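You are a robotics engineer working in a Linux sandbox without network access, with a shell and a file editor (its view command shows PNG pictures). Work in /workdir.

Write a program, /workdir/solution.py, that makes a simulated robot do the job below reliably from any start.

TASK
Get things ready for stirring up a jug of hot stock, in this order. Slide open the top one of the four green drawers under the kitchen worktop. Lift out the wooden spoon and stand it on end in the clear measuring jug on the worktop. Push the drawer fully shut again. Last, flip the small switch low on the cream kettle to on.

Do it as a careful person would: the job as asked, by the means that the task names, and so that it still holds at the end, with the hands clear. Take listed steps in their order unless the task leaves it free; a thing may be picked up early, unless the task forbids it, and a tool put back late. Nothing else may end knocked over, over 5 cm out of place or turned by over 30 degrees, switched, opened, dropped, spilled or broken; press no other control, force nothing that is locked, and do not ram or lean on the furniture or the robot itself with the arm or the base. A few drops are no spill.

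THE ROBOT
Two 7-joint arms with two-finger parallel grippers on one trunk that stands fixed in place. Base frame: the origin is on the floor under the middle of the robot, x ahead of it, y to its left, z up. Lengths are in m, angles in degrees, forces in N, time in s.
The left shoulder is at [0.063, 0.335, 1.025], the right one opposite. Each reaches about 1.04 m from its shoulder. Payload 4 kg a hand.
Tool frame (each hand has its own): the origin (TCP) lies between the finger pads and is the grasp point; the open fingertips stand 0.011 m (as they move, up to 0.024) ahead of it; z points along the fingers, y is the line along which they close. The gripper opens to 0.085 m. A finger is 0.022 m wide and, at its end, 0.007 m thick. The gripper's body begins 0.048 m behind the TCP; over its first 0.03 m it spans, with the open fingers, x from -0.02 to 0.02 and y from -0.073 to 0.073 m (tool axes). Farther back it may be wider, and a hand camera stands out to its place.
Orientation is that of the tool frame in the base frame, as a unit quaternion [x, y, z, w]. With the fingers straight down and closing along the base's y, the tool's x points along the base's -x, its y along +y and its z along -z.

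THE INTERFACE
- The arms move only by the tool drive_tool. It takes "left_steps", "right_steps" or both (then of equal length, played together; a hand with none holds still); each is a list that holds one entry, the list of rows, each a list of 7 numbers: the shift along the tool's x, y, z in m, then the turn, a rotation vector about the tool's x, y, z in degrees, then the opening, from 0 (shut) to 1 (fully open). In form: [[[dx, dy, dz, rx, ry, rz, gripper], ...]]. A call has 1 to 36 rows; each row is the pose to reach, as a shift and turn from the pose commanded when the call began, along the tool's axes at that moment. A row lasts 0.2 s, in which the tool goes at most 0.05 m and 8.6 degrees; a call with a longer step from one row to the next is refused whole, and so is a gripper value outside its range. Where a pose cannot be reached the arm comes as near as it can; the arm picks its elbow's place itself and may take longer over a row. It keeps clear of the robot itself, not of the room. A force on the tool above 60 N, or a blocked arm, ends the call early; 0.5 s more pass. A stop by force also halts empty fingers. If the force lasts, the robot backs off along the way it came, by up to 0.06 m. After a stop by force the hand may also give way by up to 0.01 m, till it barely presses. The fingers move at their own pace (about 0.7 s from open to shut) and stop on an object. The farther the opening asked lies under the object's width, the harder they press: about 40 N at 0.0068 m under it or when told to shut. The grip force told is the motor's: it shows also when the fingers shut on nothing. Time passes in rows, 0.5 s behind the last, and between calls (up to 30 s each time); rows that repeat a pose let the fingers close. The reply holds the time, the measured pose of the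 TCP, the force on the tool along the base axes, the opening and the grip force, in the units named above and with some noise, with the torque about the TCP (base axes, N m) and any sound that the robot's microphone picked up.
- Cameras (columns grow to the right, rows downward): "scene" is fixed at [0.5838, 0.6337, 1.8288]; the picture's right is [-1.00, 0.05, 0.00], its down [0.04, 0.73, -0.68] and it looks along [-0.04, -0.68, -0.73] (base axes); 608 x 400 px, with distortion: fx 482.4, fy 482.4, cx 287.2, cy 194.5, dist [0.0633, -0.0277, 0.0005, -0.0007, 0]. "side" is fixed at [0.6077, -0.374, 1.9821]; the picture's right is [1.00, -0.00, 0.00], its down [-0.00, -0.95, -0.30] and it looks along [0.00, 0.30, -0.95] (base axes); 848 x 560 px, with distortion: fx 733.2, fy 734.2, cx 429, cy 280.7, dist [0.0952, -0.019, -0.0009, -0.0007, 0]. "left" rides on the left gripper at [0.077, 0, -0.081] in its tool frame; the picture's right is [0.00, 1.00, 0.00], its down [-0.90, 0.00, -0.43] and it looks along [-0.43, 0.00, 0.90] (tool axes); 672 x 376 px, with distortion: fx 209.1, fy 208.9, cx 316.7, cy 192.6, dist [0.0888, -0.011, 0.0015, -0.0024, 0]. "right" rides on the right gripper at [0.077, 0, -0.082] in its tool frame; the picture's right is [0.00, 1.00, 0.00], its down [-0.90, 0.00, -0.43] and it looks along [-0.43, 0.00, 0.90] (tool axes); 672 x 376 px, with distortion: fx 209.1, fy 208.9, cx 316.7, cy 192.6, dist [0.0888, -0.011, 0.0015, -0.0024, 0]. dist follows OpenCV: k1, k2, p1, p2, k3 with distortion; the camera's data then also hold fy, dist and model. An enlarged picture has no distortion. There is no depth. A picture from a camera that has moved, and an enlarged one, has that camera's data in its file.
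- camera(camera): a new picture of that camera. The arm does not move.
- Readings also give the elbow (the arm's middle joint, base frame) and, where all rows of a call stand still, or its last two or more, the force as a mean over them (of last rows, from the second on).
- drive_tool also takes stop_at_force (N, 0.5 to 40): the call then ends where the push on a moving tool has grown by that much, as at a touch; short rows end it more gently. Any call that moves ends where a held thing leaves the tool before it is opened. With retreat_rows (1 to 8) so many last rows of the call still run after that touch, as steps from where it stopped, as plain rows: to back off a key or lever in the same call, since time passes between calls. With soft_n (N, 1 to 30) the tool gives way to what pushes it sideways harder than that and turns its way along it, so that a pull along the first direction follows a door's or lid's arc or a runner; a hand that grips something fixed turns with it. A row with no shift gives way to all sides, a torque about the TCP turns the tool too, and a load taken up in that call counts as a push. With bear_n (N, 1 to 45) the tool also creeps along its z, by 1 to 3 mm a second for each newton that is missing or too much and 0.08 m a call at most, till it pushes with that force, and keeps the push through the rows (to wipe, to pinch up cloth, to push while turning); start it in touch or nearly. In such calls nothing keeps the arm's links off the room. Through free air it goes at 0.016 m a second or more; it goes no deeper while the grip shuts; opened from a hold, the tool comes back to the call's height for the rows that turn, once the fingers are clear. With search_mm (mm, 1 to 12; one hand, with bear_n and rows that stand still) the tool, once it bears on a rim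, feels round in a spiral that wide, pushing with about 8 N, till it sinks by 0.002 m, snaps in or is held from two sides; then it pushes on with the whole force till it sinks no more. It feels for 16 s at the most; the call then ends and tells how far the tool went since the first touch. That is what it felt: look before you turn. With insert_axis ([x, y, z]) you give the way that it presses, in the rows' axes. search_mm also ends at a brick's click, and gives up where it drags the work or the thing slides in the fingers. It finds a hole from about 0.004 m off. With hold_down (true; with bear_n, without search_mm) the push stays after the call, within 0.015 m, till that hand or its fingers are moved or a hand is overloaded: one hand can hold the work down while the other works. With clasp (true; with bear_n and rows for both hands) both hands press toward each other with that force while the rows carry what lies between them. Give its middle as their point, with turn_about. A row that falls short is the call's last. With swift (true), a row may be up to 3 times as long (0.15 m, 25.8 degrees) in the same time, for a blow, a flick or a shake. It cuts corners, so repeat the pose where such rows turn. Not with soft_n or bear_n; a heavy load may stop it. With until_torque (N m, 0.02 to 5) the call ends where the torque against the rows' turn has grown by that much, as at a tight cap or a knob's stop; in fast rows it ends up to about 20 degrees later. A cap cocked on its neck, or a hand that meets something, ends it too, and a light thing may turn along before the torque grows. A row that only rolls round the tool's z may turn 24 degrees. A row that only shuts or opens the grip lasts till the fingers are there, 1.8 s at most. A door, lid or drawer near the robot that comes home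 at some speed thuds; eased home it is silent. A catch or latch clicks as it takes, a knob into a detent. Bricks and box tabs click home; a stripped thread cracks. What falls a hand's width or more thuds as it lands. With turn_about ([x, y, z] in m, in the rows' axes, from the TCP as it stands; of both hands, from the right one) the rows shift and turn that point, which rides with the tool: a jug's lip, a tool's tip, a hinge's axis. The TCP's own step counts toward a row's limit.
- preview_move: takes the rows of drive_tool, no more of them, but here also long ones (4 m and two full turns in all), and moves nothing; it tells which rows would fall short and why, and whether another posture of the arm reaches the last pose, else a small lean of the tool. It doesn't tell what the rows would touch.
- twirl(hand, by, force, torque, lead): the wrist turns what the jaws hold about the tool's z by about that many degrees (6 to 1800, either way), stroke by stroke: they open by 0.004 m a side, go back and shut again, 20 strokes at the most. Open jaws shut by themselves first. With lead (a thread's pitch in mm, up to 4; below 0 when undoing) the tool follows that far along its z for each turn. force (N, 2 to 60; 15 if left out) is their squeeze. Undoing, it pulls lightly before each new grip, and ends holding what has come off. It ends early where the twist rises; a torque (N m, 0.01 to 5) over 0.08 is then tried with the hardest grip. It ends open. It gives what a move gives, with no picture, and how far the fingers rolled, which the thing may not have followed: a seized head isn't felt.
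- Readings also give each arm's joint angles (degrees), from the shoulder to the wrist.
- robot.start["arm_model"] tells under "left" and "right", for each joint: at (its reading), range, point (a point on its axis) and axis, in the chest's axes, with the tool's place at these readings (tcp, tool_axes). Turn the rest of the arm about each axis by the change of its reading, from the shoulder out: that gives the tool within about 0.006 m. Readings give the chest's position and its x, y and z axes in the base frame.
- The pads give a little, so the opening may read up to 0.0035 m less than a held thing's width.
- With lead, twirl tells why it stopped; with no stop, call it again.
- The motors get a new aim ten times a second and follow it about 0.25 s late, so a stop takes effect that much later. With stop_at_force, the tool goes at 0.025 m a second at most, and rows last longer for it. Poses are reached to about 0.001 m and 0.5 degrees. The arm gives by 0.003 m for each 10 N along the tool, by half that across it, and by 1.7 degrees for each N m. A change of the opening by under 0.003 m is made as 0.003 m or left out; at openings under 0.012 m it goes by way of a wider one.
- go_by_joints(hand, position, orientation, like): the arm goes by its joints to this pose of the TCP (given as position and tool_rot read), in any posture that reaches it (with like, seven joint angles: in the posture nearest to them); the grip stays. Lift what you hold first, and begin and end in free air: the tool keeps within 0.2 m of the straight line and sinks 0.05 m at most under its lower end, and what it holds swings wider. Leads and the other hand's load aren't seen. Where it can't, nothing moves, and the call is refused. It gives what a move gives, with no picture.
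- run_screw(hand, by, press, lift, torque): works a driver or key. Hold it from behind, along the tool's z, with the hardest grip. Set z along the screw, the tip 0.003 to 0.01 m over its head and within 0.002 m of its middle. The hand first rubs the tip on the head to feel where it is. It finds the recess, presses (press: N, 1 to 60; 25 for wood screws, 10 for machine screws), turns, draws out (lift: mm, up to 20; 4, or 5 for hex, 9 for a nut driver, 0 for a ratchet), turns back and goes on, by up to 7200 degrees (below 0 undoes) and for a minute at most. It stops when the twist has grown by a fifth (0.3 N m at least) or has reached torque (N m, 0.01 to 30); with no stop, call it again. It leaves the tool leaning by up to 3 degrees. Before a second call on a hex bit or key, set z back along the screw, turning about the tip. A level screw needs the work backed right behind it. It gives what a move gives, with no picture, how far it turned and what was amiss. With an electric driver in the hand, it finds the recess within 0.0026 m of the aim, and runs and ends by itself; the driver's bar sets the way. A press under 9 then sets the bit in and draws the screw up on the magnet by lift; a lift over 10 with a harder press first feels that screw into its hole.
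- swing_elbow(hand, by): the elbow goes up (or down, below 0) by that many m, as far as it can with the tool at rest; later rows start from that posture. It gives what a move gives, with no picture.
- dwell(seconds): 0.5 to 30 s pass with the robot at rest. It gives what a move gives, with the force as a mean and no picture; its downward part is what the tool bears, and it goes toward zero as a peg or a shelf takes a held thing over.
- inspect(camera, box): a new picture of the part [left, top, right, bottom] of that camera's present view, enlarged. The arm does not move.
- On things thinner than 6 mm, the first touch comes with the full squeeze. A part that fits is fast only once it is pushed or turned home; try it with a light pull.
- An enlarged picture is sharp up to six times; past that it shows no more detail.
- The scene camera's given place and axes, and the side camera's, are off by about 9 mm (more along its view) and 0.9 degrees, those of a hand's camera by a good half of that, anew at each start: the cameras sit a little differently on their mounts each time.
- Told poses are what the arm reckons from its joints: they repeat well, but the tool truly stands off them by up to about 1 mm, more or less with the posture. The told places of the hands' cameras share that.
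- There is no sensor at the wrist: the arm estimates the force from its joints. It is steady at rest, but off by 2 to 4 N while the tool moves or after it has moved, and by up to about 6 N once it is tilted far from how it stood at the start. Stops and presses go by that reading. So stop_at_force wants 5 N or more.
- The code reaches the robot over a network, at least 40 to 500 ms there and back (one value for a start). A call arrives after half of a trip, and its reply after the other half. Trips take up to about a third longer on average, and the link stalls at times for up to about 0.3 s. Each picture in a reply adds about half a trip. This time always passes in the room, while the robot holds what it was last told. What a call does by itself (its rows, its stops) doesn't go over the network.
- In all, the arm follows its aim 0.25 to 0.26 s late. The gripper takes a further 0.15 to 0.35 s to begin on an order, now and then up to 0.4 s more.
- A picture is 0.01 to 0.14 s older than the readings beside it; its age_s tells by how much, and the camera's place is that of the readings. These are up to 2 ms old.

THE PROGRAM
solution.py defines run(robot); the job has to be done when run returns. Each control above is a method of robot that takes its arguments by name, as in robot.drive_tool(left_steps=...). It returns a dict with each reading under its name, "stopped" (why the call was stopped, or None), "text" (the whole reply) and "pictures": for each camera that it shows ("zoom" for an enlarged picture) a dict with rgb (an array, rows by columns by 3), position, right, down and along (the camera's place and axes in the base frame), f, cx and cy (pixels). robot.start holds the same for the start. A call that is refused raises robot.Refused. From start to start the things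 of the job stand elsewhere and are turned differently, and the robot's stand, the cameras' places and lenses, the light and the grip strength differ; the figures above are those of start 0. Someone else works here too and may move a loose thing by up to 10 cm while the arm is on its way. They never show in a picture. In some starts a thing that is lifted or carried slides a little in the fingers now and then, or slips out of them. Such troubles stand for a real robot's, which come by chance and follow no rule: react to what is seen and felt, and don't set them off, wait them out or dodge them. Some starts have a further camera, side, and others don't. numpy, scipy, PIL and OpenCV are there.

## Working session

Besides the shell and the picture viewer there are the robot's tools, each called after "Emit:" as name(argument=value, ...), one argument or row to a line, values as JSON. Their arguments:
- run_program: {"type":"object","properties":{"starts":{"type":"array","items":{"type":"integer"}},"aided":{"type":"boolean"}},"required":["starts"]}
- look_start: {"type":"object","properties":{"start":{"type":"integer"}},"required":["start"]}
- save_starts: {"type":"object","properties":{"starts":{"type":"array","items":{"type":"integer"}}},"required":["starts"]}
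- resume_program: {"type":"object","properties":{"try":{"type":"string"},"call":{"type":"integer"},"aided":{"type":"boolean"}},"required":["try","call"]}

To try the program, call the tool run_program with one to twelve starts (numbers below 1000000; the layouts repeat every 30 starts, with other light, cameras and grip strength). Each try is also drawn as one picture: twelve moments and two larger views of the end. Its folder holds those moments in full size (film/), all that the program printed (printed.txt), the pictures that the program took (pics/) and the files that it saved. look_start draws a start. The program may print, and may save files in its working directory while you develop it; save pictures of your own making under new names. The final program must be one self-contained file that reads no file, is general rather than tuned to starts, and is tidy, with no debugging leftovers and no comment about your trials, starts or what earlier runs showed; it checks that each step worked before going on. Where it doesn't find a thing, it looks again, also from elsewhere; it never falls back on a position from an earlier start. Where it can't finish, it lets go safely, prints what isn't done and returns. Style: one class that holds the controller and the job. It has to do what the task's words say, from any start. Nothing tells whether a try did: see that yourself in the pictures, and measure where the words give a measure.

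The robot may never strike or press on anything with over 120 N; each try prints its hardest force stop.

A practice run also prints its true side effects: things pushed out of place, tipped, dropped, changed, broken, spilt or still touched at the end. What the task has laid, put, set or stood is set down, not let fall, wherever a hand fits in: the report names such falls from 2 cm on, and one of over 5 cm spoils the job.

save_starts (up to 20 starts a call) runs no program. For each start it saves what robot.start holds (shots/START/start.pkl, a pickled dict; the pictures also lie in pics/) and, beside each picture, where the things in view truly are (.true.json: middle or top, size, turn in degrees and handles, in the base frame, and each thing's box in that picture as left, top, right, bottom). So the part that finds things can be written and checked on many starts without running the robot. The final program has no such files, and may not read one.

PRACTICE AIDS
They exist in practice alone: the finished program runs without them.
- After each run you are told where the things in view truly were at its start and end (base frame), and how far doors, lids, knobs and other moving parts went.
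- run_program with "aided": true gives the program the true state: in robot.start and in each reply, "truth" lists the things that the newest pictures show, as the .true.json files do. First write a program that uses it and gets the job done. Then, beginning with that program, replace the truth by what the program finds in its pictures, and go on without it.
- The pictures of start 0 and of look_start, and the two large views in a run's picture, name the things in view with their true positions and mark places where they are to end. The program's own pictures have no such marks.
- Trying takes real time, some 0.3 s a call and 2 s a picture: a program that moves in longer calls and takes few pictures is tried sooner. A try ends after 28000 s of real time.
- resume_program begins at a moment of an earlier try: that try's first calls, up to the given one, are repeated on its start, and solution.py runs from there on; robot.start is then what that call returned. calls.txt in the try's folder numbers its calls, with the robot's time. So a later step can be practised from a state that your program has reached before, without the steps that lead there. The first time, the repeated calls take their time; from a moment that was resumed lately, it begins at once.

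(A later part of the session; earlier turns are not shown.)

```bash
cd /workdir && ls && wc -l src/*.py && cat src/0head.py
```

```text
dbg.py
dev.py
e1.py
e2.py
e3.py
e4.py
e5.py
e6.py
feas.py
geo.py
kin.py
lg.sh
lib.py
mont.py
pics
runs
shots
solution.py
src
start0
t1.py
t2.py
t3.py
t4.py
t5.py
t6.py
t7.py
t8.py
t9.py
t_open.py
truth.py
v
  214 src/0head.py
  312 src/1plan.py
  124 src/2see.py
  113 src/2see_b.py
  288 src/3job.py
 1051 total
"""Fetch the wooden spoon from the top drawer, stand it in the measuring jug,
shut the drawer and switch the kettle on.

The job is laid out in a kitchen frame that is found in the pictures: its origin
lies on the floor under the top drawer's handle, X points into the cabinets, Y
along them to the left and Z up. Lengths are in metres, angles in degrees.
"""
from itertools import combinations, product
from types import SimpleNamespace

import cv2
import numpy as np
from scipy import ndimage
from scipy.optimize import least_squares
from scipy.spatial.transform import Rotation

X, Y, Z = np.eye(3)
HANDS = ("left", "right")


class StockJob:
    """The controller of the two arms, the picture reading and the job."""

    # The furniture and the things of the job.
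    WORKTOP = 0.91
    WORKTOP_EDGE = 0.0
    BAR_HEIGHT = 0.796
    LOWER_BARS = (0.652, 0.509, 0.407)
    DRAWER_FRONT = 0.03
    DRAWER_INSIDE = 0.064
    DRAWER_SIDE = 0.235
    DRAWER_FLOOR = 0.759
    DRAWER_TRAVEL = 0.45
    JUG_HEIGHT = 0.145
    JUG_RIM = 0.06
    JUG_FOOT = 0.049
    JUG_FLOOR = 0.005
    SPOON_LENGTH = 0.3
    SPOON_RADIUS = 0.006

    # Keep-out boxes (low corner, high corner) in the kitchen frame.
    ROOM = np.array([
        [[0.0, -3.0, 0.87], [0.7, 1.2, 0.91]],     # worktop
        [[0.03, -3.0, 0.0], [0.7, 1.2, 0.87]],       # cabinets
        [[-0.06, -3.0, 0.0], [0.1, 1.2, 0.66]],      # lower handles and doors
        [[-0.06, 0.31, 0.0], [0.1, 1.2, 0.86]],      # appliance to the left
        [[-0.02, -3.0, 0.0], [0.1, -0.31, 0.86]],    # appliance to the right
        [[0.11, 0.04, 0.9], [0.7, 0.42, 1.11]],      # things left of the kettle
        [[0.03, 0.24, 0.9], [0.2, 0.42, 1.01]],
        [[-0.01, 0.41, 0.9], [0.7, 1.2, 1.19]],
        [[0.13, 0.44, 0.9], [0.7, 0.7, 1.29]],
        [[0.04, -3.0, 0.9], [0.7, -0.63, 1.02]],     # things right of the jug
        [[0.3, -3.0, 0.9], [0.7, -0.5, 1.2]],
        [[0.58, -3.0, 0.0], [0.9, 1.2, 2.5]],        # wall
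        [[0.25, -0.9, 1.38], [0.7, 1.2, 2.5]],       # wall cupboards
        [[-2.5, -3.0, 0.0], [-1.15, 1.2, 1.05]],     # bench across the aisle
    ])
    # The robot's shelf, mast and head in its base frame.
    TRUNK = np.array([
        [[-0.10, -0.465, 0.69], [0.17, 0.465, 0.74]],
        [[-0.08, -0.03, 0.0], [-0.02, 0.03, 1.42]],
        [[-0.13, -0.10, 1.40], [0.04, 0.10, 1.62]],
    ])
    # The hand behind its fingers as balls (x, y, z, radius) in the tool frame.
    PALM = np.array([
        [0, 0.02, -0.075, 0.025], [0, -0.02, -0.075, 0.025], [0, 0, -0.122, 0.039],
        [0, 0, -0.15, 0.039], [0, 0, -0.18, 0.039], [0, 0, -0.215, 0.042], [0, 0, -0.26, 0.047],
        [0.083, 0, -0.1, 0.022], [-0.042, 0, -0.096, 0.018], [-0.042, 0, -0.112, 0.018],
        [0.06, 0.026, -0.155, 0.027], [0.06, -0.026, -0.155, 0.027],
    ])
    # The arm as balls: (from joint, to joint, share of the way, radius).
    LINKS = np.array(
        [[0, 1, -0.5, 0.05], [0, 1, 0.2, 0.055], [0, 1, 1.0, 0.075]]
        + [[1, 3, k / 6, 0.06] for k in range(1, 6)] + [[1, 3, 1.0, 0.07]]
        + [[3, 5, k / 5, 0.052] for k in range(1, 5)] + [[3, 5, 1.0, 0.06]])
    FULL_OPENING = 0.085
    FINGERTIP = 0.0235
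    CAMERA_PLACE = np.array([0.077, 0.0, -0.081])
    CAMERA_PITCH = 25.5

    def __init__(self, robot):
        self.robot = robot
        self.readings = dict(robot.start)
        self.random = np.random.default_rng(1)
        self.origin, self.heading = np.zeros(3), np.eye(3)
        self.grips = {hand: 1.0 for hand in HANDS}
        self.loads = {hand: np.zeros((0, 4)) for hand in HANDS}
        self.parked = set()
        self.things = {}
        self.mounts = {}
        self.drawer = 0.0
        chest = np.array(robot.start["chest position"])
        self.arms = {}
        for hand in HANDS:
            model = robot.start["arm_model"][hand]
            axes = self.unit(model["axis"])
            self.arms[hand] = SimpleNamespace(
                at=np.array(model["at"]), limits=np.array(model["range"]).T, axes=axes,
                skews=np.array([np.cross(np.eye(3), axis) for axis in axes]),
                points=np.array(model["point"]) + chest, tcp=np.array(model["tcp"]) + chest,
                tool=np.array(model["tool_axes"]).T)

    # ------------------------------------------------------------ geometry

    @staticmethod
    def unit(vector):
        vector = np.asarray(vector, float)
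        return vector / np.linalg.norm(vector, axis=-1, keepdims=True)

    @staticmethod
    def turn(axis, degrees):
        return Rotation.from_rotvec(np.asarray(axis) * degrees, degrees=True).as_matrix()

    @staticmethod
    def direction(azimuth, elevation=0.0):
        a, e = np.radians([azimuth, elevation])
        return np.array([np.cos(a) * np.cos(e), np.sin(a) * np.cos(e), np.sin(e)])

    def tool_frame(self, fingers, closing):
        """The tool's axes for fingers that point and close along these lines."""
        z = self.unit(fingers)
        x = self.unit(np.cross(closing, z))
        return np.column_stack([x, np.cross(z, x), z])

    def viewing_pose(self, eye, target, roll):
        """The tool pose that shows the target from eye, well above the fingers."""
        along = self.unit(target - eye)
        side = self.turn(along, roll) @ self.unit(np.cross(Z + 0.01 * X, along))
        axes = self.tool_frame(along, side) @ self.turn(Y, self.CAMERA_PITCH / 2)
        return eye - axes @ self.CAMERA_PLACE, axes

    @staticmethod
    def between(start, end, share):
        """The pose (or stack of poses) that far along the straight way."""
        swing = Rotation.from_matrix(end[1] @ np.swapaxes(start[1], -1, -2)).as_rotvec()
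        return (start[0] + (end[0] - start[0]) * share,
                Rotation.from_rotvec(swing * share).as_matrix() @ start[1])

    @staticmethod
    def steps_between(start, end, shift, angle):
        swing = Rotation.from_matrix(end[1] @ np.swapaxes(start[1], -1, -2)).magnitude()
        way = np.linalg.norm(end[0] - start[0], axis=-1)
        return max(1, int(np.ceil(max(np.max(way) / shift, np.degrees(np.max(swing)) / angle))))

    @staticmethod
    def rod(start, end, radius):
        """A rod as a row of balls."""
        count = int(np.linalg.norm(end - start) / max(radius, 0.015)) + 2
        return np.column_stack([np.linspace(start, end, count), np.full(count, radius)])

    @staticmethod
    def box_distance(points, boxes):
        """Signed distance from each point to the nearest of the boxes."""
        x, y, z = np.moveaxis(points, -1, 0).astype(np.float32)
        nearest = np.inf
        for low, high in np.asarray(boxes, np.float32):
            a, b, c = (np.maximum(lo - v, v - hi) for v, lo, hi in zip((x, y, z), low, high))
            outside = np.sqrt(np.maximum(a, 0) ** 2 + np.maximum(b, 0) ** 2 + np.maximum(c, 0) ** 2)
            nearest = np.minimum(nearest, outside + np.minimum(np.maximum(a, np.maximum(b, c)), 0))
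        return nearest

    @staticmethod
    def ball_distance(points, balls):
        """Distance from each point to the nearest of the balls."""
        squares = ((points ** 2).sum(-1)[..., None] + (balls[..., :3] ** 2).sum(-1)[..., None, :]
                   - 2 * points @ np.swapaxes(balls[..., :3], -1, -2))
        return (np.sqrt(np.maximum(squares, 0)) - balls[..., None, :, 3]).min(-1)

    def cone_distance(self, points, cones):
        """Distance to upright cones on the worktop: (x, y, foot radius, top radius, height)."""
        x, y, z = np.moveaxis(points - self.WORKTOP * Z, -1, 0).astype(np.float32)
        nearest = np.inf
        for a, b, foot, top, height in np.asarray(cones, np.float32):
            aside = np.hypot(x - a, y - b) - foot - (top - foot) * np.clip(z / height, 0, 1)
            beyond = np.maximum(z - height, -z)
            outside = np.hypot(np.maximum(aside, 0), np.maximum(beyond, 0))
            nearest = np.minimum(nearest, outside + np.minimum(np.maximum(aside, beyond), 0))
        return nearest

    def to_base(self, points):
        return points @ self.heading.T + self.origin

    def from_base(self, points):
        return (np.asarray(points) - self.origin) @ self.heading

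    def shift_frame(self, offset, yaw):
        """Move the kitchen frame by an offset and a turn given in that frame."""
        self.origin = self.to_base(np.array([offset[0], offset[1], 0.0]))
        self.heading = self.heading @ self.turn(Z, yaw)

    # ------------------------------------------------------------ readings

    def call(self, control, **arguments):
        reply = getattr(self.robot, control)(**arguments)
        self.readings.update(reply)
        return reply

    def pose(self, hand):
        axes = Rotation.from_quat(self.readings[hand + "_tool_rot"]).as_matrix()
        return self.from_base(self.readings[hand + "_position"]), self.heading.T @ axes

    def joints(self, hand):
        return np.array(self.readings[hand + "_joint angles"], float)

    def width(self, hand):
        return self.readings[hand + "_grip_width"]

    def force(self, hand):
        return np.array(self.readings[hand + "_contact_force"]) @ self.heading

    @staticmethod
    def other(hand):
        return HANDS[1 - HANDS.index(hand)]
```

```bash
cd /workdir && cat src/1plan.py
```

```text
    # ---------------------------------------------------------- kinematics

    def chain(self, hand, postures):
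        """Tool poses, joint places and joint axes for a stack of postures."""
        arm = self.arms[hand]
        angles = np.radians(postures - arm.at)
        axes = np.broadcast_to(self.heading.T, (len(postures), 3, 3))
        place = np.broadcast_to(self.from_base(arm.points[0]), (len(postures), 3))
        places, lines = [], []
        for j, reach in enumerate(np.diff(np.vstack([arm.points, arm.tcp]), axis=0)):
            places.append(place)
            lines.append(axes @ arm.axes[j])
            angle, skew = angles[:, j, None, None], arm.skews[j]
            axes = axes @ (np.eye(3) + np.sin(angle) * skew + (1 - np.cos(angle)) * (skew @ skew))
            place = place + axes @ reach
        return place, axes @ arm.tool, np.stack(places, 1), np.stack(lines, 1)

    def solve(self, hand, postures, goals, rounds):
        """Bring postures to their goal poses by least joint motion, as the arm does."""
        for remaining in range(rounds, -1, -1):
            tcp, axes, places, lines = self.chain(hand, postures)
            swing = np.cross(axes, goals[1], axis=1).sum(2) / 2
            facing = (axes * goals[1]).sum((1, 2)) > 1
            swing[~facing] /= np.linalg.norm(swing[~facing], axis=1, keepdims=True) + 1e-9
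            error = np.hstack([goals[0] - tcp, swing])
            if not remaining:
                return postures, np.abs(error * [1, 1, 1, 0.2, 0.2, 0.2]).max(1) < 0.002
            jacobian = np.concatenate([np.cross(lines, tcp[:, None] - places), lines], 2)
            damping = 1e-4 + 0.03 * (error ** 2).sum(1)[:, None, None]
            system = jacobian.transpose(0, 2, 1) @ jacobian + damping * np.eye(6)
            step = np.degrees(jacobian @ np.linalg.solve(system, error[..., None]))[..., 0]
            postures = np.clip(postures + step, *self.arms[hand].limits)

    # ----------------------------------------------------------- clearance

    def hand_balls(self, width, tips=True):
        half = width / 2
        finger = [[0, 0.052 + 0.2 * half, -0.072, 0.013], [0, 0.034 + 0.6 * half, -0.047, 0.013],
                  [0, half + 0.016, -0.026, 0.014]]
        if tips:
            finger += [[0, half + 0.005, -0.004, 0.012], [0, half + 0.003, 0.013, 0.011]]
        return np.vstack([self.PALM, finger, np.array(finger) * [1, -1, 1, 1]])

    def arm_balls(self, places):
        first, second, share, radius = self.LINKS.T
        start, end = places[:, first.astype(int)], places[:, second.astype(int)]
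        centres = start + (end - start) * share[:, None]
        return np.dstack([centres, np.broadcast_to(radius, centres.shape[:2])])

    @staticmethod
    def placed(balls, tcp, axes):
        centres = tcp[:, None] + balls[:, :3] @ axes.transpose(0, 2, 1)
        return np.dstack([centres, np.broadcast_to(balls[:, 3], centres.shape[:2])])

    def robot_balls(self, hand, loaded=True):
        """One arm, its hand and its load as they stand now."""
        tcp, axes, places, _ = self.chain(hand, self.joints(hand)[None])
        carried = np.vstack([self.hand_balls(self.width(hand)), self.loads[hand][:None if loaded else 0]])
        return np.vstack([self.arm_balls(places)[0], self.placed(carried, tcp, axes)[0]])

    def drawer_boxes(self, opened):
        boxes = np.array([
            [[-0.007, -0.1, 0.79], [0.03, 0.1, 0.802]],      # handle
            [[0.03, -0.272, 0.725], [0.048, 0.272, 0.866]],  # front
            [[0.048, -0.25, 0.72], [0.064, 0.25, 0.83]],
            [[0.048, -0.25, 0.72], [0.55, -0.232, 0.83]],    # sides
            [[0.048, 0.232, 0.72], [0.55, 0.25, 0.83]],
            [[0.048, -0.25, 0.72], [0.55, 0.25, self.DRAWER_FLOOR]],
        ])
        return boxes - opened * X

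    def room_distance(self, points, opened, ignore=()):
        """Distance from points to the furniture and the things on it."""
        distance = self.box_distance(points, np.vstack([self.ROOM, self.drawer_boxes(opened)]))
        for name, cones in self.things.items():
            if name not in ignore:
                distance = np.minimum(distance, self.cone_distance(points, cones))
        return distance

    def clearance(self, hand, postures, carried, opened, ignore=()):
        """How far each posture stays outside the safety margins, in metres."""
        tcp, axes, places, _ = self.chain(hand, postures)
        arm, tool = self.arm_balls(places), self.placed(carried, tcp, axes)
        balls = np.concatenate([arm[:, 3:], tool], 1)
        points, radii = balls[..., :3], balls[..., 3]
        margins = np.r_[np.full(arm.shape[1] - 3, 0.015), np.full(len(carried), 0.004)]
        gaps = np.minimum(self.room_distance(points, opened, ignore) - margins,
                          self.box_distance(self.to_base(points), self.TRUNK) - 0.02)
        if self.other(hand) not in ignore:
            gaps = np.minimum(gaps, self.ball_distance(points, self.robot_balls(self.other(hand))) - 0.03)
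        far = np.concatenate([arm[:, -1:], tool], 1)
        own = self.ball_distance(far[..., :3], arm[:, :7]) - far[..., 3] - 0.015
        return np.minimum((gaps - radii).min(1), own.min(1))

    # ------------------------------------------------------------ planning

    @staticmethod
    def option(hand, poses, cost=0.0, **details):
        return SimpleNamespace(hand=hand, poses=poses, cost=cost, **details)

    def rank(self, options, width, opened=None, touching=None, ignore=(), load=None, seeds=14):
        """Find postures in which the options' tool paths are clear; best first.

        opened gives the drawer's place at each pose of the path. From the pose
        numbered touching on, the fingertips and the load may meet things.
        """
        ranked = []
        for hand in HANDS:
            mine = [option for option in options if option.hand == hand]
            if not mine:
                continue
            count = len(mine[0].poses)
            drawer = np.broadcast_to(self.drawer if opened is None else opened, count)
            free = np.vstack([self.hand_balls(width), self.loads[hand] if load is None else load])
            shapes = [free if touching is None or k < touching else self.hand_balls(width, False)
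                      for k in range(count)]
            path = [(np.array([o.poses[k][0] for o in mine]), np.array([o.poses[k][1] for o in mine]))
                    for k in range(count)]
            usable = np.ones(len(mine), bool)
            shoulder = self.from_base(self.arms[hand].points[1])
            for pose, shape, place in zip(path, shapes, drawer):
                balls = self.placed(shape, *pose)
                usable &= (self.room_distance(balls[..., :3], place, ignore) - shape[:, 3]).min(1) > 0.004
                reach = np.linalg.norm(pose[0] - 0.31 * pose[1][:, :, 2] - shoulder, axis=1)
                usable &= (0.24 < reach) & (reach < 0.732)
            owner = np.repeat(np.flatnonzero(usable), seeds)
            if not len(owner):
                continue
            low, high = self.arms[hand].limits
            postures = self.random.uniform(low * 0.8, high * 0.8, (len(owner), 7))
            postures[:, 3] = 80
            postures[::seeds] = self.joints(hand)
            postures[1::seeds] = self.joints(hand) + self.random.normal(0, 25, (usable.sum(), 7))
            first, gap, slack = None, np.full(len(owner), np.inf), np.full(len(owner), np.inf)
            for k in range(count):
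                before = max(k - 1, 0)
                steps = self.steps_between(path[before], path[k], 0.03, 10)
                for share in np.arange(1, steps + 1) / steps:
                    goal = self.between(path[before], path[k], share)
                    moved, reached = self.solve(hand, postures, (goal[0][owner], goal[1][owner]),
                                                3 if k else 18)
                    if k:
                        reached &= np.abs(moved - postures).max(1) < 30
                    else:
                        first = moved
                    bent = np.minimum(moved[:, 3] - 8, np.minimum(moved - low, high - moved).min(1))
                    slack = np.minimum(slack, bent)
                    alive = reached & (slack > 4)
                    if alive.any():
                        place = drawer[before] + (drawer[k] - drawer[before]) * share
                        gap[alive] = np.minimum(gap[alive], self.clearance(
                            hand, moved[alive], shapes[k], place, ignore))
                    alive &= gap > 0
                    owner, postures, first, gap, slack = (
                        values[alive] for values in (owner, moved, first, gap, slack))
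                    if not len(owner):
                        break
                if not len(owner):
                    break
            travel = np.abs(first - self.joints(hand)) @ [1, 1, 1, 1, 0.6, 0.6, 0.4]
            costs = travel / 150 - np.minimum(gap, 0.03) * 60 - np.minimum(slack, 20) / 10
            ranked += [SimpleNamespace(**vars(mine[index]), posture=posture, total=cost + mine[index].cost)
                       for index, posture, cost in zip(owner, first, costs)]
        return sorted(ranked, key=lambda choice: choice.total)

    def route(self, hand, goal):
        """Postures that lead from the present one to the goal through free air."""
        start = self.joints(hand)
        carried = np.vstack([self.hand_balls(self.width(hand)), self.loads[hand]])
        ends = np.array([start, goal])
        tight = np.minimum(self.clearance(hand, ends, carried, self.drawer), 0.012) - 0.001

        def passable(postures):
            """A tight start or goal may be left the way that widens the gap."""
            away = np.abs(postures[:, None] - ends).max(2)
            needed = np.minimum((tight + np.maximum(away - 4, 0) * 0.001).min(1), 0.012)
            return self.clearance(hand, postures, carried, self.drawer) > needed

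        def clear(source, targets):
            """Whether the straight ways from one posture to others are free."""
            result = np.ones(len(targets), bool)
            steps = int(np.abs(targets - source).max() / 3) + 2
            shares = np.linspace(0, 1, steps)[1:]
            for batch in (shares[::-7], shares):
                ways = source + (targets[result, None] - source) * batch[:, None]
                result[result] = passable(ways.reshape(-1, 7)).reshape(len(ways), -1).all(1)
                if not result.any():
                    break
            return result

        if clear(start, goal[None])[0]:
            return [goal]
        low, high = self.arms[hand].limits
        for spread in (15, 30, 45, 60):
            vias = start + (goal - start) * self.random.uniform(0, 1, (250, 1))
            vias = np.clip(vias + self.random.normal(0, spread, vias.shape), low + 12, high - 12)
            vias = vias[passable(vias)]
            if not len(vias):
                continue
            length = np.linalg.norm(vias - start, axis=1) + np.linalg.norm(vias - goal, axis=1)
            vias = vias[np.argsort(length)[:100]]
            outward, inward = vias[clear(start, vias)], vias[clear(goal, vias)]
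            for via in outward:
                if (inward == via).all(1).any():
                    return [via, goal]
            for via in outward[:12] if len(inward) else ():
                linked = clear(via, inward[:12])
                if linked.any():
                    return [via, inward[:12][linked][0], goal]
        return None

    # -------------------------------------------------------------- motion

    def drive(self, hand, poses, step=0.035, **conditions):
        """Move the tool straight through poses; tell why it stopped early, if it did."""
        trail = [self.pose(hand)]
        for pose in poses:
            last = trail[-1]
            steps = self.steps_between(last, pose, step, 6.5)
            trail += [self.between(last, pose, k / steps) for k in range(1, steps + 1)]
        for begin in range(0, len(trail) - 1, 36):
            place, axes = trail[begin]
            rows = [[*((p - place) @ axes).tolist(),
                     *Rotation.from_matrix(axes.T @ a).as_rotvec(degrees=True).tolist(), self.grips[hand]]
                    for p, a in trail[begin + 1:begin + 37]]
            stopped = self.call("drive_tool", **{hand + "_steps": [rows]}, **conditions)["stopped"]
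            if stopped:
                return stopped
        return None

    def shift(self, hand, offset, **conditions):
        place, axes = self.pose(hand)
        return self.drive(hand, [(place + offset, axes)], **conditions)

    def set_grip(self, hand, width):
        if abs(width / self.FULL_OPENING - self.grips[hand]) > 0.01:
            self.grips[hand] = float(width / self.FULL_OPENING)
            self.call("drive_tool", **{hand + "_steps": [[[0, 0, 0, 0, 0, 0, self.grips[hand]]] * 2]})

    def hop(self, hand, pose, posture):
        self.call("go_by_joints", hand=hand, position=self.to_base(pose[0]).tolist(),
                  orientation=Rotation.from_matrix(self.heading @ pose[1]).as_quat().tolist(),
                  like=posture.tolist())
        return not self.readings["stopped"] and np.abs(self.joints(hand) - posture).max() < 15

    def travel(self, choice):
        """Take the arm to the first pose of a ranked choice, in its posture."""
        hand = choice.hand
        way = self.route(hand, choice.posture)
        if way is None:
            return False
        for end in way:
            start = self.joints(hand)
            hops = int((np.abs(end - start) / [40, 40, 50, 40, 70, 50, 100]).max()) + 1
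            for k in range(1, hops + 1):
                posture = start + (end - start) * k / hops
                tcp, axes, _, _ = self.chain(hand, posture[None])
                pose = choice.poses[0] if end is way[-1] and k == hops else (tcp[0], axes[0])
                try:
                    if not self.hop(hand, pose, posture):
                        return False
                except self.robot.Refused:
                    return False
        return np.linalg.norm(self.pose(hand)[0] - choice.poses[0][0]) < 0.008

    def travel_to_best(self, options, width, **conditions):
        """Go to the start of the best of one hand's options, and return it."""
        for seeds in (14, 40):
            tried = []
            for choice in self.rank(options, width, seeds=seeds, **conditions):
                if any(np.abs(choice.posture - posture).max() < 25 for posture in tried):
                    continue
                if not len(self.loads[choice.hand]):
                    self.set_grip(choice.hand, width)
                self.parked.discard(choice.hand)
                if self.travel(choice):
                    return choice
                tried.append(choice.posture)
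                if len(tried) == 4:
                    break
        return None

    def park(self, hand):
        """Fold an empty arm away from the drawer and the jug."""
        if hand in self.parked or len(self.loads[hand]):
            return
        shoulder = self.from_base(self.arms[hand].points[1])
        work = np.array([[0, -0.3], [0, 0.2], [-0.3, 0], self.from_base([0.3, 0, 0])[:2]])
        options = []
        for azimuth, height, roll in product(range(0, 360, 20), (1.15, 1.3), (0, 90, 180, 270)):
            place = shoulder * [1, 1, 0] + 0.33 * self.direction(azimuth) + height * Z
            nearness = 0.62 - min(0.62, np.linalg.norm(work - place[:2], axis=1).min())
            axes = self.tool_frame(-Z, self.direction(azimuth + roll))
            options.append(self.option(hand, [(place, axes)], 12 * nearness))
        if self.travel_to_best(options, self.width(hand)):
            self.parked.add(hand)

    def take_up(self, options, width, ignore=(), **conditions):
        """Pick the hand with the best option, clear the other away and go there."""
        best = {}
        for choice in self.rank(options, width, ignore=(*ignore, *HANDS), **conditions):
            best.setdefault(choice.hand, choice.total + (choice.hand in self.parked))
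        for hand in sorted(HANDS, key=lambda hand: best.get(hand, np.inf)):
            mine = [option for option in options if option.hand == hand]
            if mine and (hand in best or self.rank(mine, width, ignore=(*ignore, *HANDS), seeds=40,
                                                   **conditions)):
                self.park(self.other(hand))
                choice = self.travel_to_best(mine, width, ignore=ignore, **conditions)
                if choice:
                    return choice
        return None
```

```bash
cd /workdir && cat src/2see.py src/2see_b.py
```

```text
    # ------------------------------------------------------------ pictures

    def viewpoint(self, picture):
        """A picture's eye and its axes (right, down, along) in the kitchen frame."""
        error = self.mounts.get(picture["camera"], np.zeros(6))
        axes = np.column_stack([picture["right"], picture["down"], picture["along"]])
        eye = picture["position"] + axes @ error[:3]
        return self.from_base(eye), self.heading.T @ axes @ Rotation.from_rotvec(error[3:]).as_matrix()

    def project(self, picture, points):
        """Pixel places (column, row) of points; those behind the camera fall far outside."""
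        eye, axes = self.viewpoint(picture)
        seen = (points - eye) @ axes
        pixels = seen[..., :2] / np.maximum(seen[..., 2:], 1e-4) * picture["f"]
        return np.clip(pixels + [picture["cx"], picture["cy"]], -1e4, 1e4)

    def rays(self, picture, pixels):
        eye, axes = self.viewpoint(picture)
        flat = (pixels - [picture["cx"], picture["cy"]]) / picture["f"]
        return eye, self.unit(flat @ axes[:, :2].T + axes[:, 2])

    def calibrate(self, pictures):
        """Find how the hands' cameras sit, so that their rays to shared details meet."""
        sift, matcher = cv2.SIFT_create(1500, contrastThreshold=0.015), cv2.BFMatcher()
        details = []
        for picture in pictures:
            grey = cv2.cvtColor(picture["rgb"], cv2.COLOR_RGB2GRAY)
            keys, codes = sift.detectAndCompute(grey, np.uint8(~self.robot_mask(picture)))
            if len(keys) > 20:
                details.append((picture, np.array([key.pt for key in keys]) - 0.25, np.sqrt(codes)))
        pairs = []
        for (first, here, codes), (second, there, others) in combinations(details, 2):
            links = np.array([(best.queryIdx, best.trainIdx) for best, next_best in
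                              matcher.knnMatch(codes, others, k=2) if best.distance < 0.75 * next_best.distance])
            if len(links) > 8:
                pairs.append((first, here[links[:, 0]], second, there[links[:, 1]]))
        spread = np.repeat([0.004, np.radians(0.4)], 3)

        def misses(errors, scale):
            self.mounts = dict(zip(HANDS, errors.reshape(2, 6) * spread))
            found = [errors]
            for first, here, second, there in pairs:
                (eye, out), (far_eye, back) = self.rays(first, here), self.rays(second, there)
                normals = np.cross(far_eye - eye, out), np.cross(far_eye - eye, back)
                miss = (normals[0] * back).sum(1) / np.linalg.norm(np.hstack(normals), axis=1) / scale
                found.append(np.sign(miss) * np.sqrt(np.log1p(miss ** 2)))
            return np.concatenate(found)

        errors = np.zeros(12)
        for scale in (0.01, 0.004, 0.0015):
            fit = least_squares(misses, errors, args=(scale,), max_nfev=25)
            errors = fit.x
        self.dbg = fit, pairs, spread
        misses(errors, 1)

    def robot_mask(self, picture):
        """Where the robot's arms and hands may be in a picture."""
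        mask = np.zeros(picture["rgb"].shape[:2], np.uint8)
        eye, axes = self.viewpoint(picture)
        centres, radii = self.from_base(picture["robot"][:, :3]), picture["robot"][:, 3]
        ring = np.array([self.direction(angle) for angle in range(0, 360, 30)])
        for centre, radius in zip(centres, radii):
            if (centre - eye) @ axes[:, 2] > radius + 0.01:
                outline = centre + 1.15 * radius * ring @ self.tool_frame(centre - eye, axes[:, 0]).T
                cv2.fillConvexPoly(mask, self.project(picture, outline).astype(np.int32), 1)
        return mask > 0

    def snap(self, hand, target, radius):
        """An enlarged picture of a ball of space from a hand's camera."""
        lens = self.robot.start["pictures"][hand]
        place, axes = self.pose(hand)
        seen = (target - place) @ axes - self.CAMERA_PLACE
        seen = self.turn(Y, self.CAMERA_PITCH) @ seen
        middle = lens["f"] * np.array([seen[1], -seen[0]]) / seen[2] + [lens["cx"], lens["cy"]]
        size = np.array(lens["rgb"].shape[1::-1])
        half = np.clip(lens["f"] * radius / seen[2], size[1] / 12, size[1] / 2) * size / size[1]
        middle = np.clip(middle, half, size - half)
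        box = np.r_[middle - half, middle + half].round().astype(int).tolist()
        picture = self.call("inspect", camera=hand, box=box)["pictures"]["zoom"]
        return dict(picture, camera=hand, robot=self.whole_robot(), drawer=self.drawer)

    def whole_robot(self):
        """Both arms and hands as balls in the base frame."""
        balls = np.vstack([self.robot_balls(hand, loaded=False) for hand in HANDS])
        return np.column_stack([self.to_base(balls[:, :3]), balls[:, 3]])

    def look(self, target, radius, distances, azimuths, elevations, hands=HANDS, ignore=(),
             rolls=range(0, 360, 45)):
        """Take a hand's camera to a clear view of the target, and snap it.

        The first of the distances, azimuths and elevations are the best liked.
        """
        options = []
        for distance, azimuth, elevation in product(distances, azimuths, elevations):
            eye = target - distance * self.direction(azimuth, -elevation)
            sight = np.linspace(eye, target, 20)[:-4]
            if self.room_distance(sight, self.drawer, ignore).min() < 0.01:
                continue
            cost = (abs(distance / distances[0] - 1) * 4 + abs(azimuth - azimuths[0]) / 45
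                    + abs(elevation - elevations[0]) / 15)
            for hand in hands:
                busy = len(hands) == 1 and self.robot_balls(self.other(hand), loaded=False)
                if busy is False or self.ball_distance(sight, busy).min() > 0.03:
                    options += [self.option(hand, [self.viewing_pose(eye, target, roll)], cost)
                                for roll in rolls]
        choose = self.take_up if len(hands) > 1 else self.travel_to_best
        choice = choose(options, self.FULL_OPENING)
        return choice and self.snap(choice.hand, target, radius)

    def place_jug(self, centre, azimuth):
        self.jug = np.array([*centre[:2], self.WORKTOP])
        cones = [[0, self.JUG_FOOT, self.JUG_RIM, self.JUG_HEIGHT], [0.07, 0.009, 0.009, 0.128],
                 [0.083, 0.009, 0.009, 0.124], [0.095, 0.008, 0.008, 0.112], [-0.06, 0.012, 0.012, self.JUG_HEIGHT]]
        self.things["jug"] = [[*(self.jug + reach * self.direction(azimuth))[:2], *shape]
                              for reach, *shape in cones]

    def place_kettle(self, centre, azimuth):
        self.kettle = np.array([*centre[:2], self.WORKTOP])
        cones = [[0, 0, 0.081, 0.062, 0.222], [0, 0, 0.09, 0.09, 0.023], [0, 0, 0.03, 0.03, 0.245],
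                 [0.09, 60, 0.018, 0.018, 0.205], [0.125, 60, 0.018, 0.018, 0.205],
                 [0.065, -120, 0.02, 0.02, 0.215]]
        self.things["kettle"] = [[*(self.kettle + reach * self.direction(azimuth + angle))[:2], *shape]
                                 for reach, angle, *shape in cones]

    # ------------------------------------------------------- model fitting

    def layers(self, picture, blur):
        """Log lightness, warmth (red over blue) and greenness; nan on the robot."""
        rgb = cv2.GaussianBlur(picture["rgb"].astype(np.float32), (0, 0), blur)
        red, green, blue = np.log(rgb + 10).transpose(2, 0, 1)
        layers = np.stack([green, red - blue, green - red])
        grey = (np.abs(layers[1]) < 0.2) & (green > 4.2)
        if grey.mean() > 0.03:
            layers[1:] -= np.median(layers[1:, grey], axis=1)[:, None, None]
        layers[:, self.robot_mask(picture)] = np.nan
        return layers

    def sample(self, picture, layer, points):
        """A layer's values where points appear in its picture; nan outside of it."""
        pixels = np.atleast_3d(self.project(picture, points)).astype(np.float32)
        return cv2.remap(layer, pixels, None, cv2.INTER_LINEAR, borderValue=[np.nan] * 4)

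    @staticmethod
    def lattice(*ranges):
        return np.stack(np.meshgrid(*ranges, indexing="ij"), -1).reshape(-1, len(ranges)).astype(float)

    @staticmethod
    def moved(points, places):
        """Copies of points, turned about Z and shifted by each place (x, y, yaw)."""
        cos, sin = np.cos(np.radians(places[:, 2:3])), np.sin(np.radians(places[:, 2:3]))
        x, y, z = points.T
        return np.stack([places[:, :1] + cos * x - sin * y, places[:, 1:2] + sin * x + cos * y,
                         z + 0 * cos], -1)

    def maximise(self, score, ranges, rounds, seeds=4):
        """Search a grid, close in on its best peaks; return the best place and score."""
        def scored(places):
            return np.concatenate([score(places[k:k + 2000]) for k in range(0, len(places), 2000)])

        grid = self.lattice(*ranges)
        values = scored(grid).reshape([len(values) for values in ranges])
        peaks = np.flatnonzero(values == ndimage.maximum_filter(values, 3))
        best = grid[peaks[np.argsort(-values.ravel()[peaks])[:seeds]]]
        offsets = self.lattice(*[np.linspace(-1, 1, 5) * (values[1] - values[0]) if len(values) > 1 else [0]
                                 for values in ranges])
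        for level in range(rounds):
            places = best[:, None] + offsets * 0.5 ** level
            values = scored(places.reshape(-1, len(ranges))).reshape(len(best), -1)
            best = places[np.arange(len(best)), values.argmax(1)]
        return best[values.max(1).argmax()], values.max()

    # ------------------------------------------------------------- kitchen

    def rough_kitchen(self, pictures):
        """Lay the frame where a wooden edge runs over a green stack between grey fronts."""
        along, heights = np.linspace(-0.9, 0.5, 29), np.linspace(0.25, 0.8, 6)
        stack = self.lattice([0.03], np.linspace(-0.24, 0.24, 9), heights)
        beside = self.lattice([0.03], [-0.5, -0.4, -0.34, -0.3, 0.31, 0.35, 0.4, 0.5], heights)
        top = np.vstack([self.lattice([0.01, 0.04], along, [self.WORKTOP]), self.lattice([0], along, [0.88])])
        below = np.vstack([self.lattice([-0.015, -0.05], along, [0.86]), self.lattice([-0.2], along, [0])])
        points = np.vstack([stack, beside, top, below])
        kinds = np.repeat(range(4), [len(stack), len(beside), len(top), len(below)])
        maps = []
        for picture in pictures:
            _, warmth, green = self.layers(picture, 1.5)
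            maps.append(np.dstack([np.clip((green - 0.04) / 0.06, 0, 1), np.clip((warmth - 0.12) / 0.15, 0, 1)]))

        def score(places):
            total = 0
            for picture, layer in zip(pictures, maps):
                eye = self.viewpoint(picture)[0]
                ahead = ((eye[:2] - places[:, :2]) * self.moved(X[None], places * Z)[:, 0, :2]).sum(1)[:, None]
                passing = ahead + (points[:, 0] - ahead) * (eye[2] - 0.87) / (eye[2] - points[:, 2])
                green, wood = np.moveaxis(self.sample(picture, layer, self.moved(points, places)), -1, 0)
                votes = np.choose(kinds, [2 * green - 0.6, -2 * green, wood - 0.3, -wood])
                total += np.nansum(votes * ((passing < 0) | (kinds == 2)), 1)
            return total

        self.origin, self.heading = np.zeros(3), np.eye(3)
        place, votes = self.maximise(
            score, (np.arange(0.1, 1.15, 0.05), np.arange(-0.9, 0.91, 0.07), np.arange(-84, 85, 6)), 4, 8)
        self.shift_frame(place[:2], place[2])
        return votes

    def fit_kitchen(self, pictures, span):
        """Settle the frame on the worktop's edge and the four bars; tell how well those show."""
        views = []
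        for picture in pictures:
            eye = self.viewpoint(picture)[0]
            edge = self.lattice([0], np.linspace(-0.7, 0.3, 40), [0.87 if eye[0] < 0 else self.WORKTOP])
            bars = self.lattice([0], np.r_[-0.112:-0.1:0.004, -0.098:0.1:0.004, 0.104:0.113:0.004],
                                (self.BAR_HEIGHT, *self.LOWER_BARS)[:4 if eye[0] < -0.1 else 0])
            upward = [self.unit(np.cross(points - eye, Y)) for points in (edge, bars)]
            views.append((picture, self.layers(picture, 0.8), edge, bars, *upward))

        def contrasts(places):
            for picture, (light, warmth, _), edge, bars, up, over in views:
                inner, outer = (self.sample(picture, warmth, self.moved(edge + k * up, places))
                                for k in (0.002, -0.002))
                ridge = np.zeros((len(places), 0))
                if len(bars):
                    rows = [self.sample(picture, light, self.moved(bars + k * over, places))
                            for k in (-0.009, -0.003, 0.003, 0.009)]
                    ridge = np.tanh(np.minimum(rows[1] - rows[0], rows[2] - rows[3]).clip(0) / 0.4)
                yield np.tanh((inner - outer) / 0.3), ridge, np.abs(bars[:, 1]) < 0.1

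        def score(places):
            return sum(np.nansum(edge, 1) + 0.4 * np.nansum((ridge - 0.2) * np.where(on, 1, -2), 1)
                       for edge, ridge, on in contrasts(places))

        across, along = np.arange(-span, span, 0.005), np.arange(-span, span, 0.015)
        place, _ = self.maximise(score, (across, along, np.arange(-span, span, 0.01) * 80), 4, 3)
        shown = [np.nanmean(ridge[0, on]) for _, ridge, on in contrasts(place[None])
                 if np.isfinite(ridge).sum() > 100]
        self.shift_frame(place[:2], place[2])
        return max(shown, default=0.0)
```

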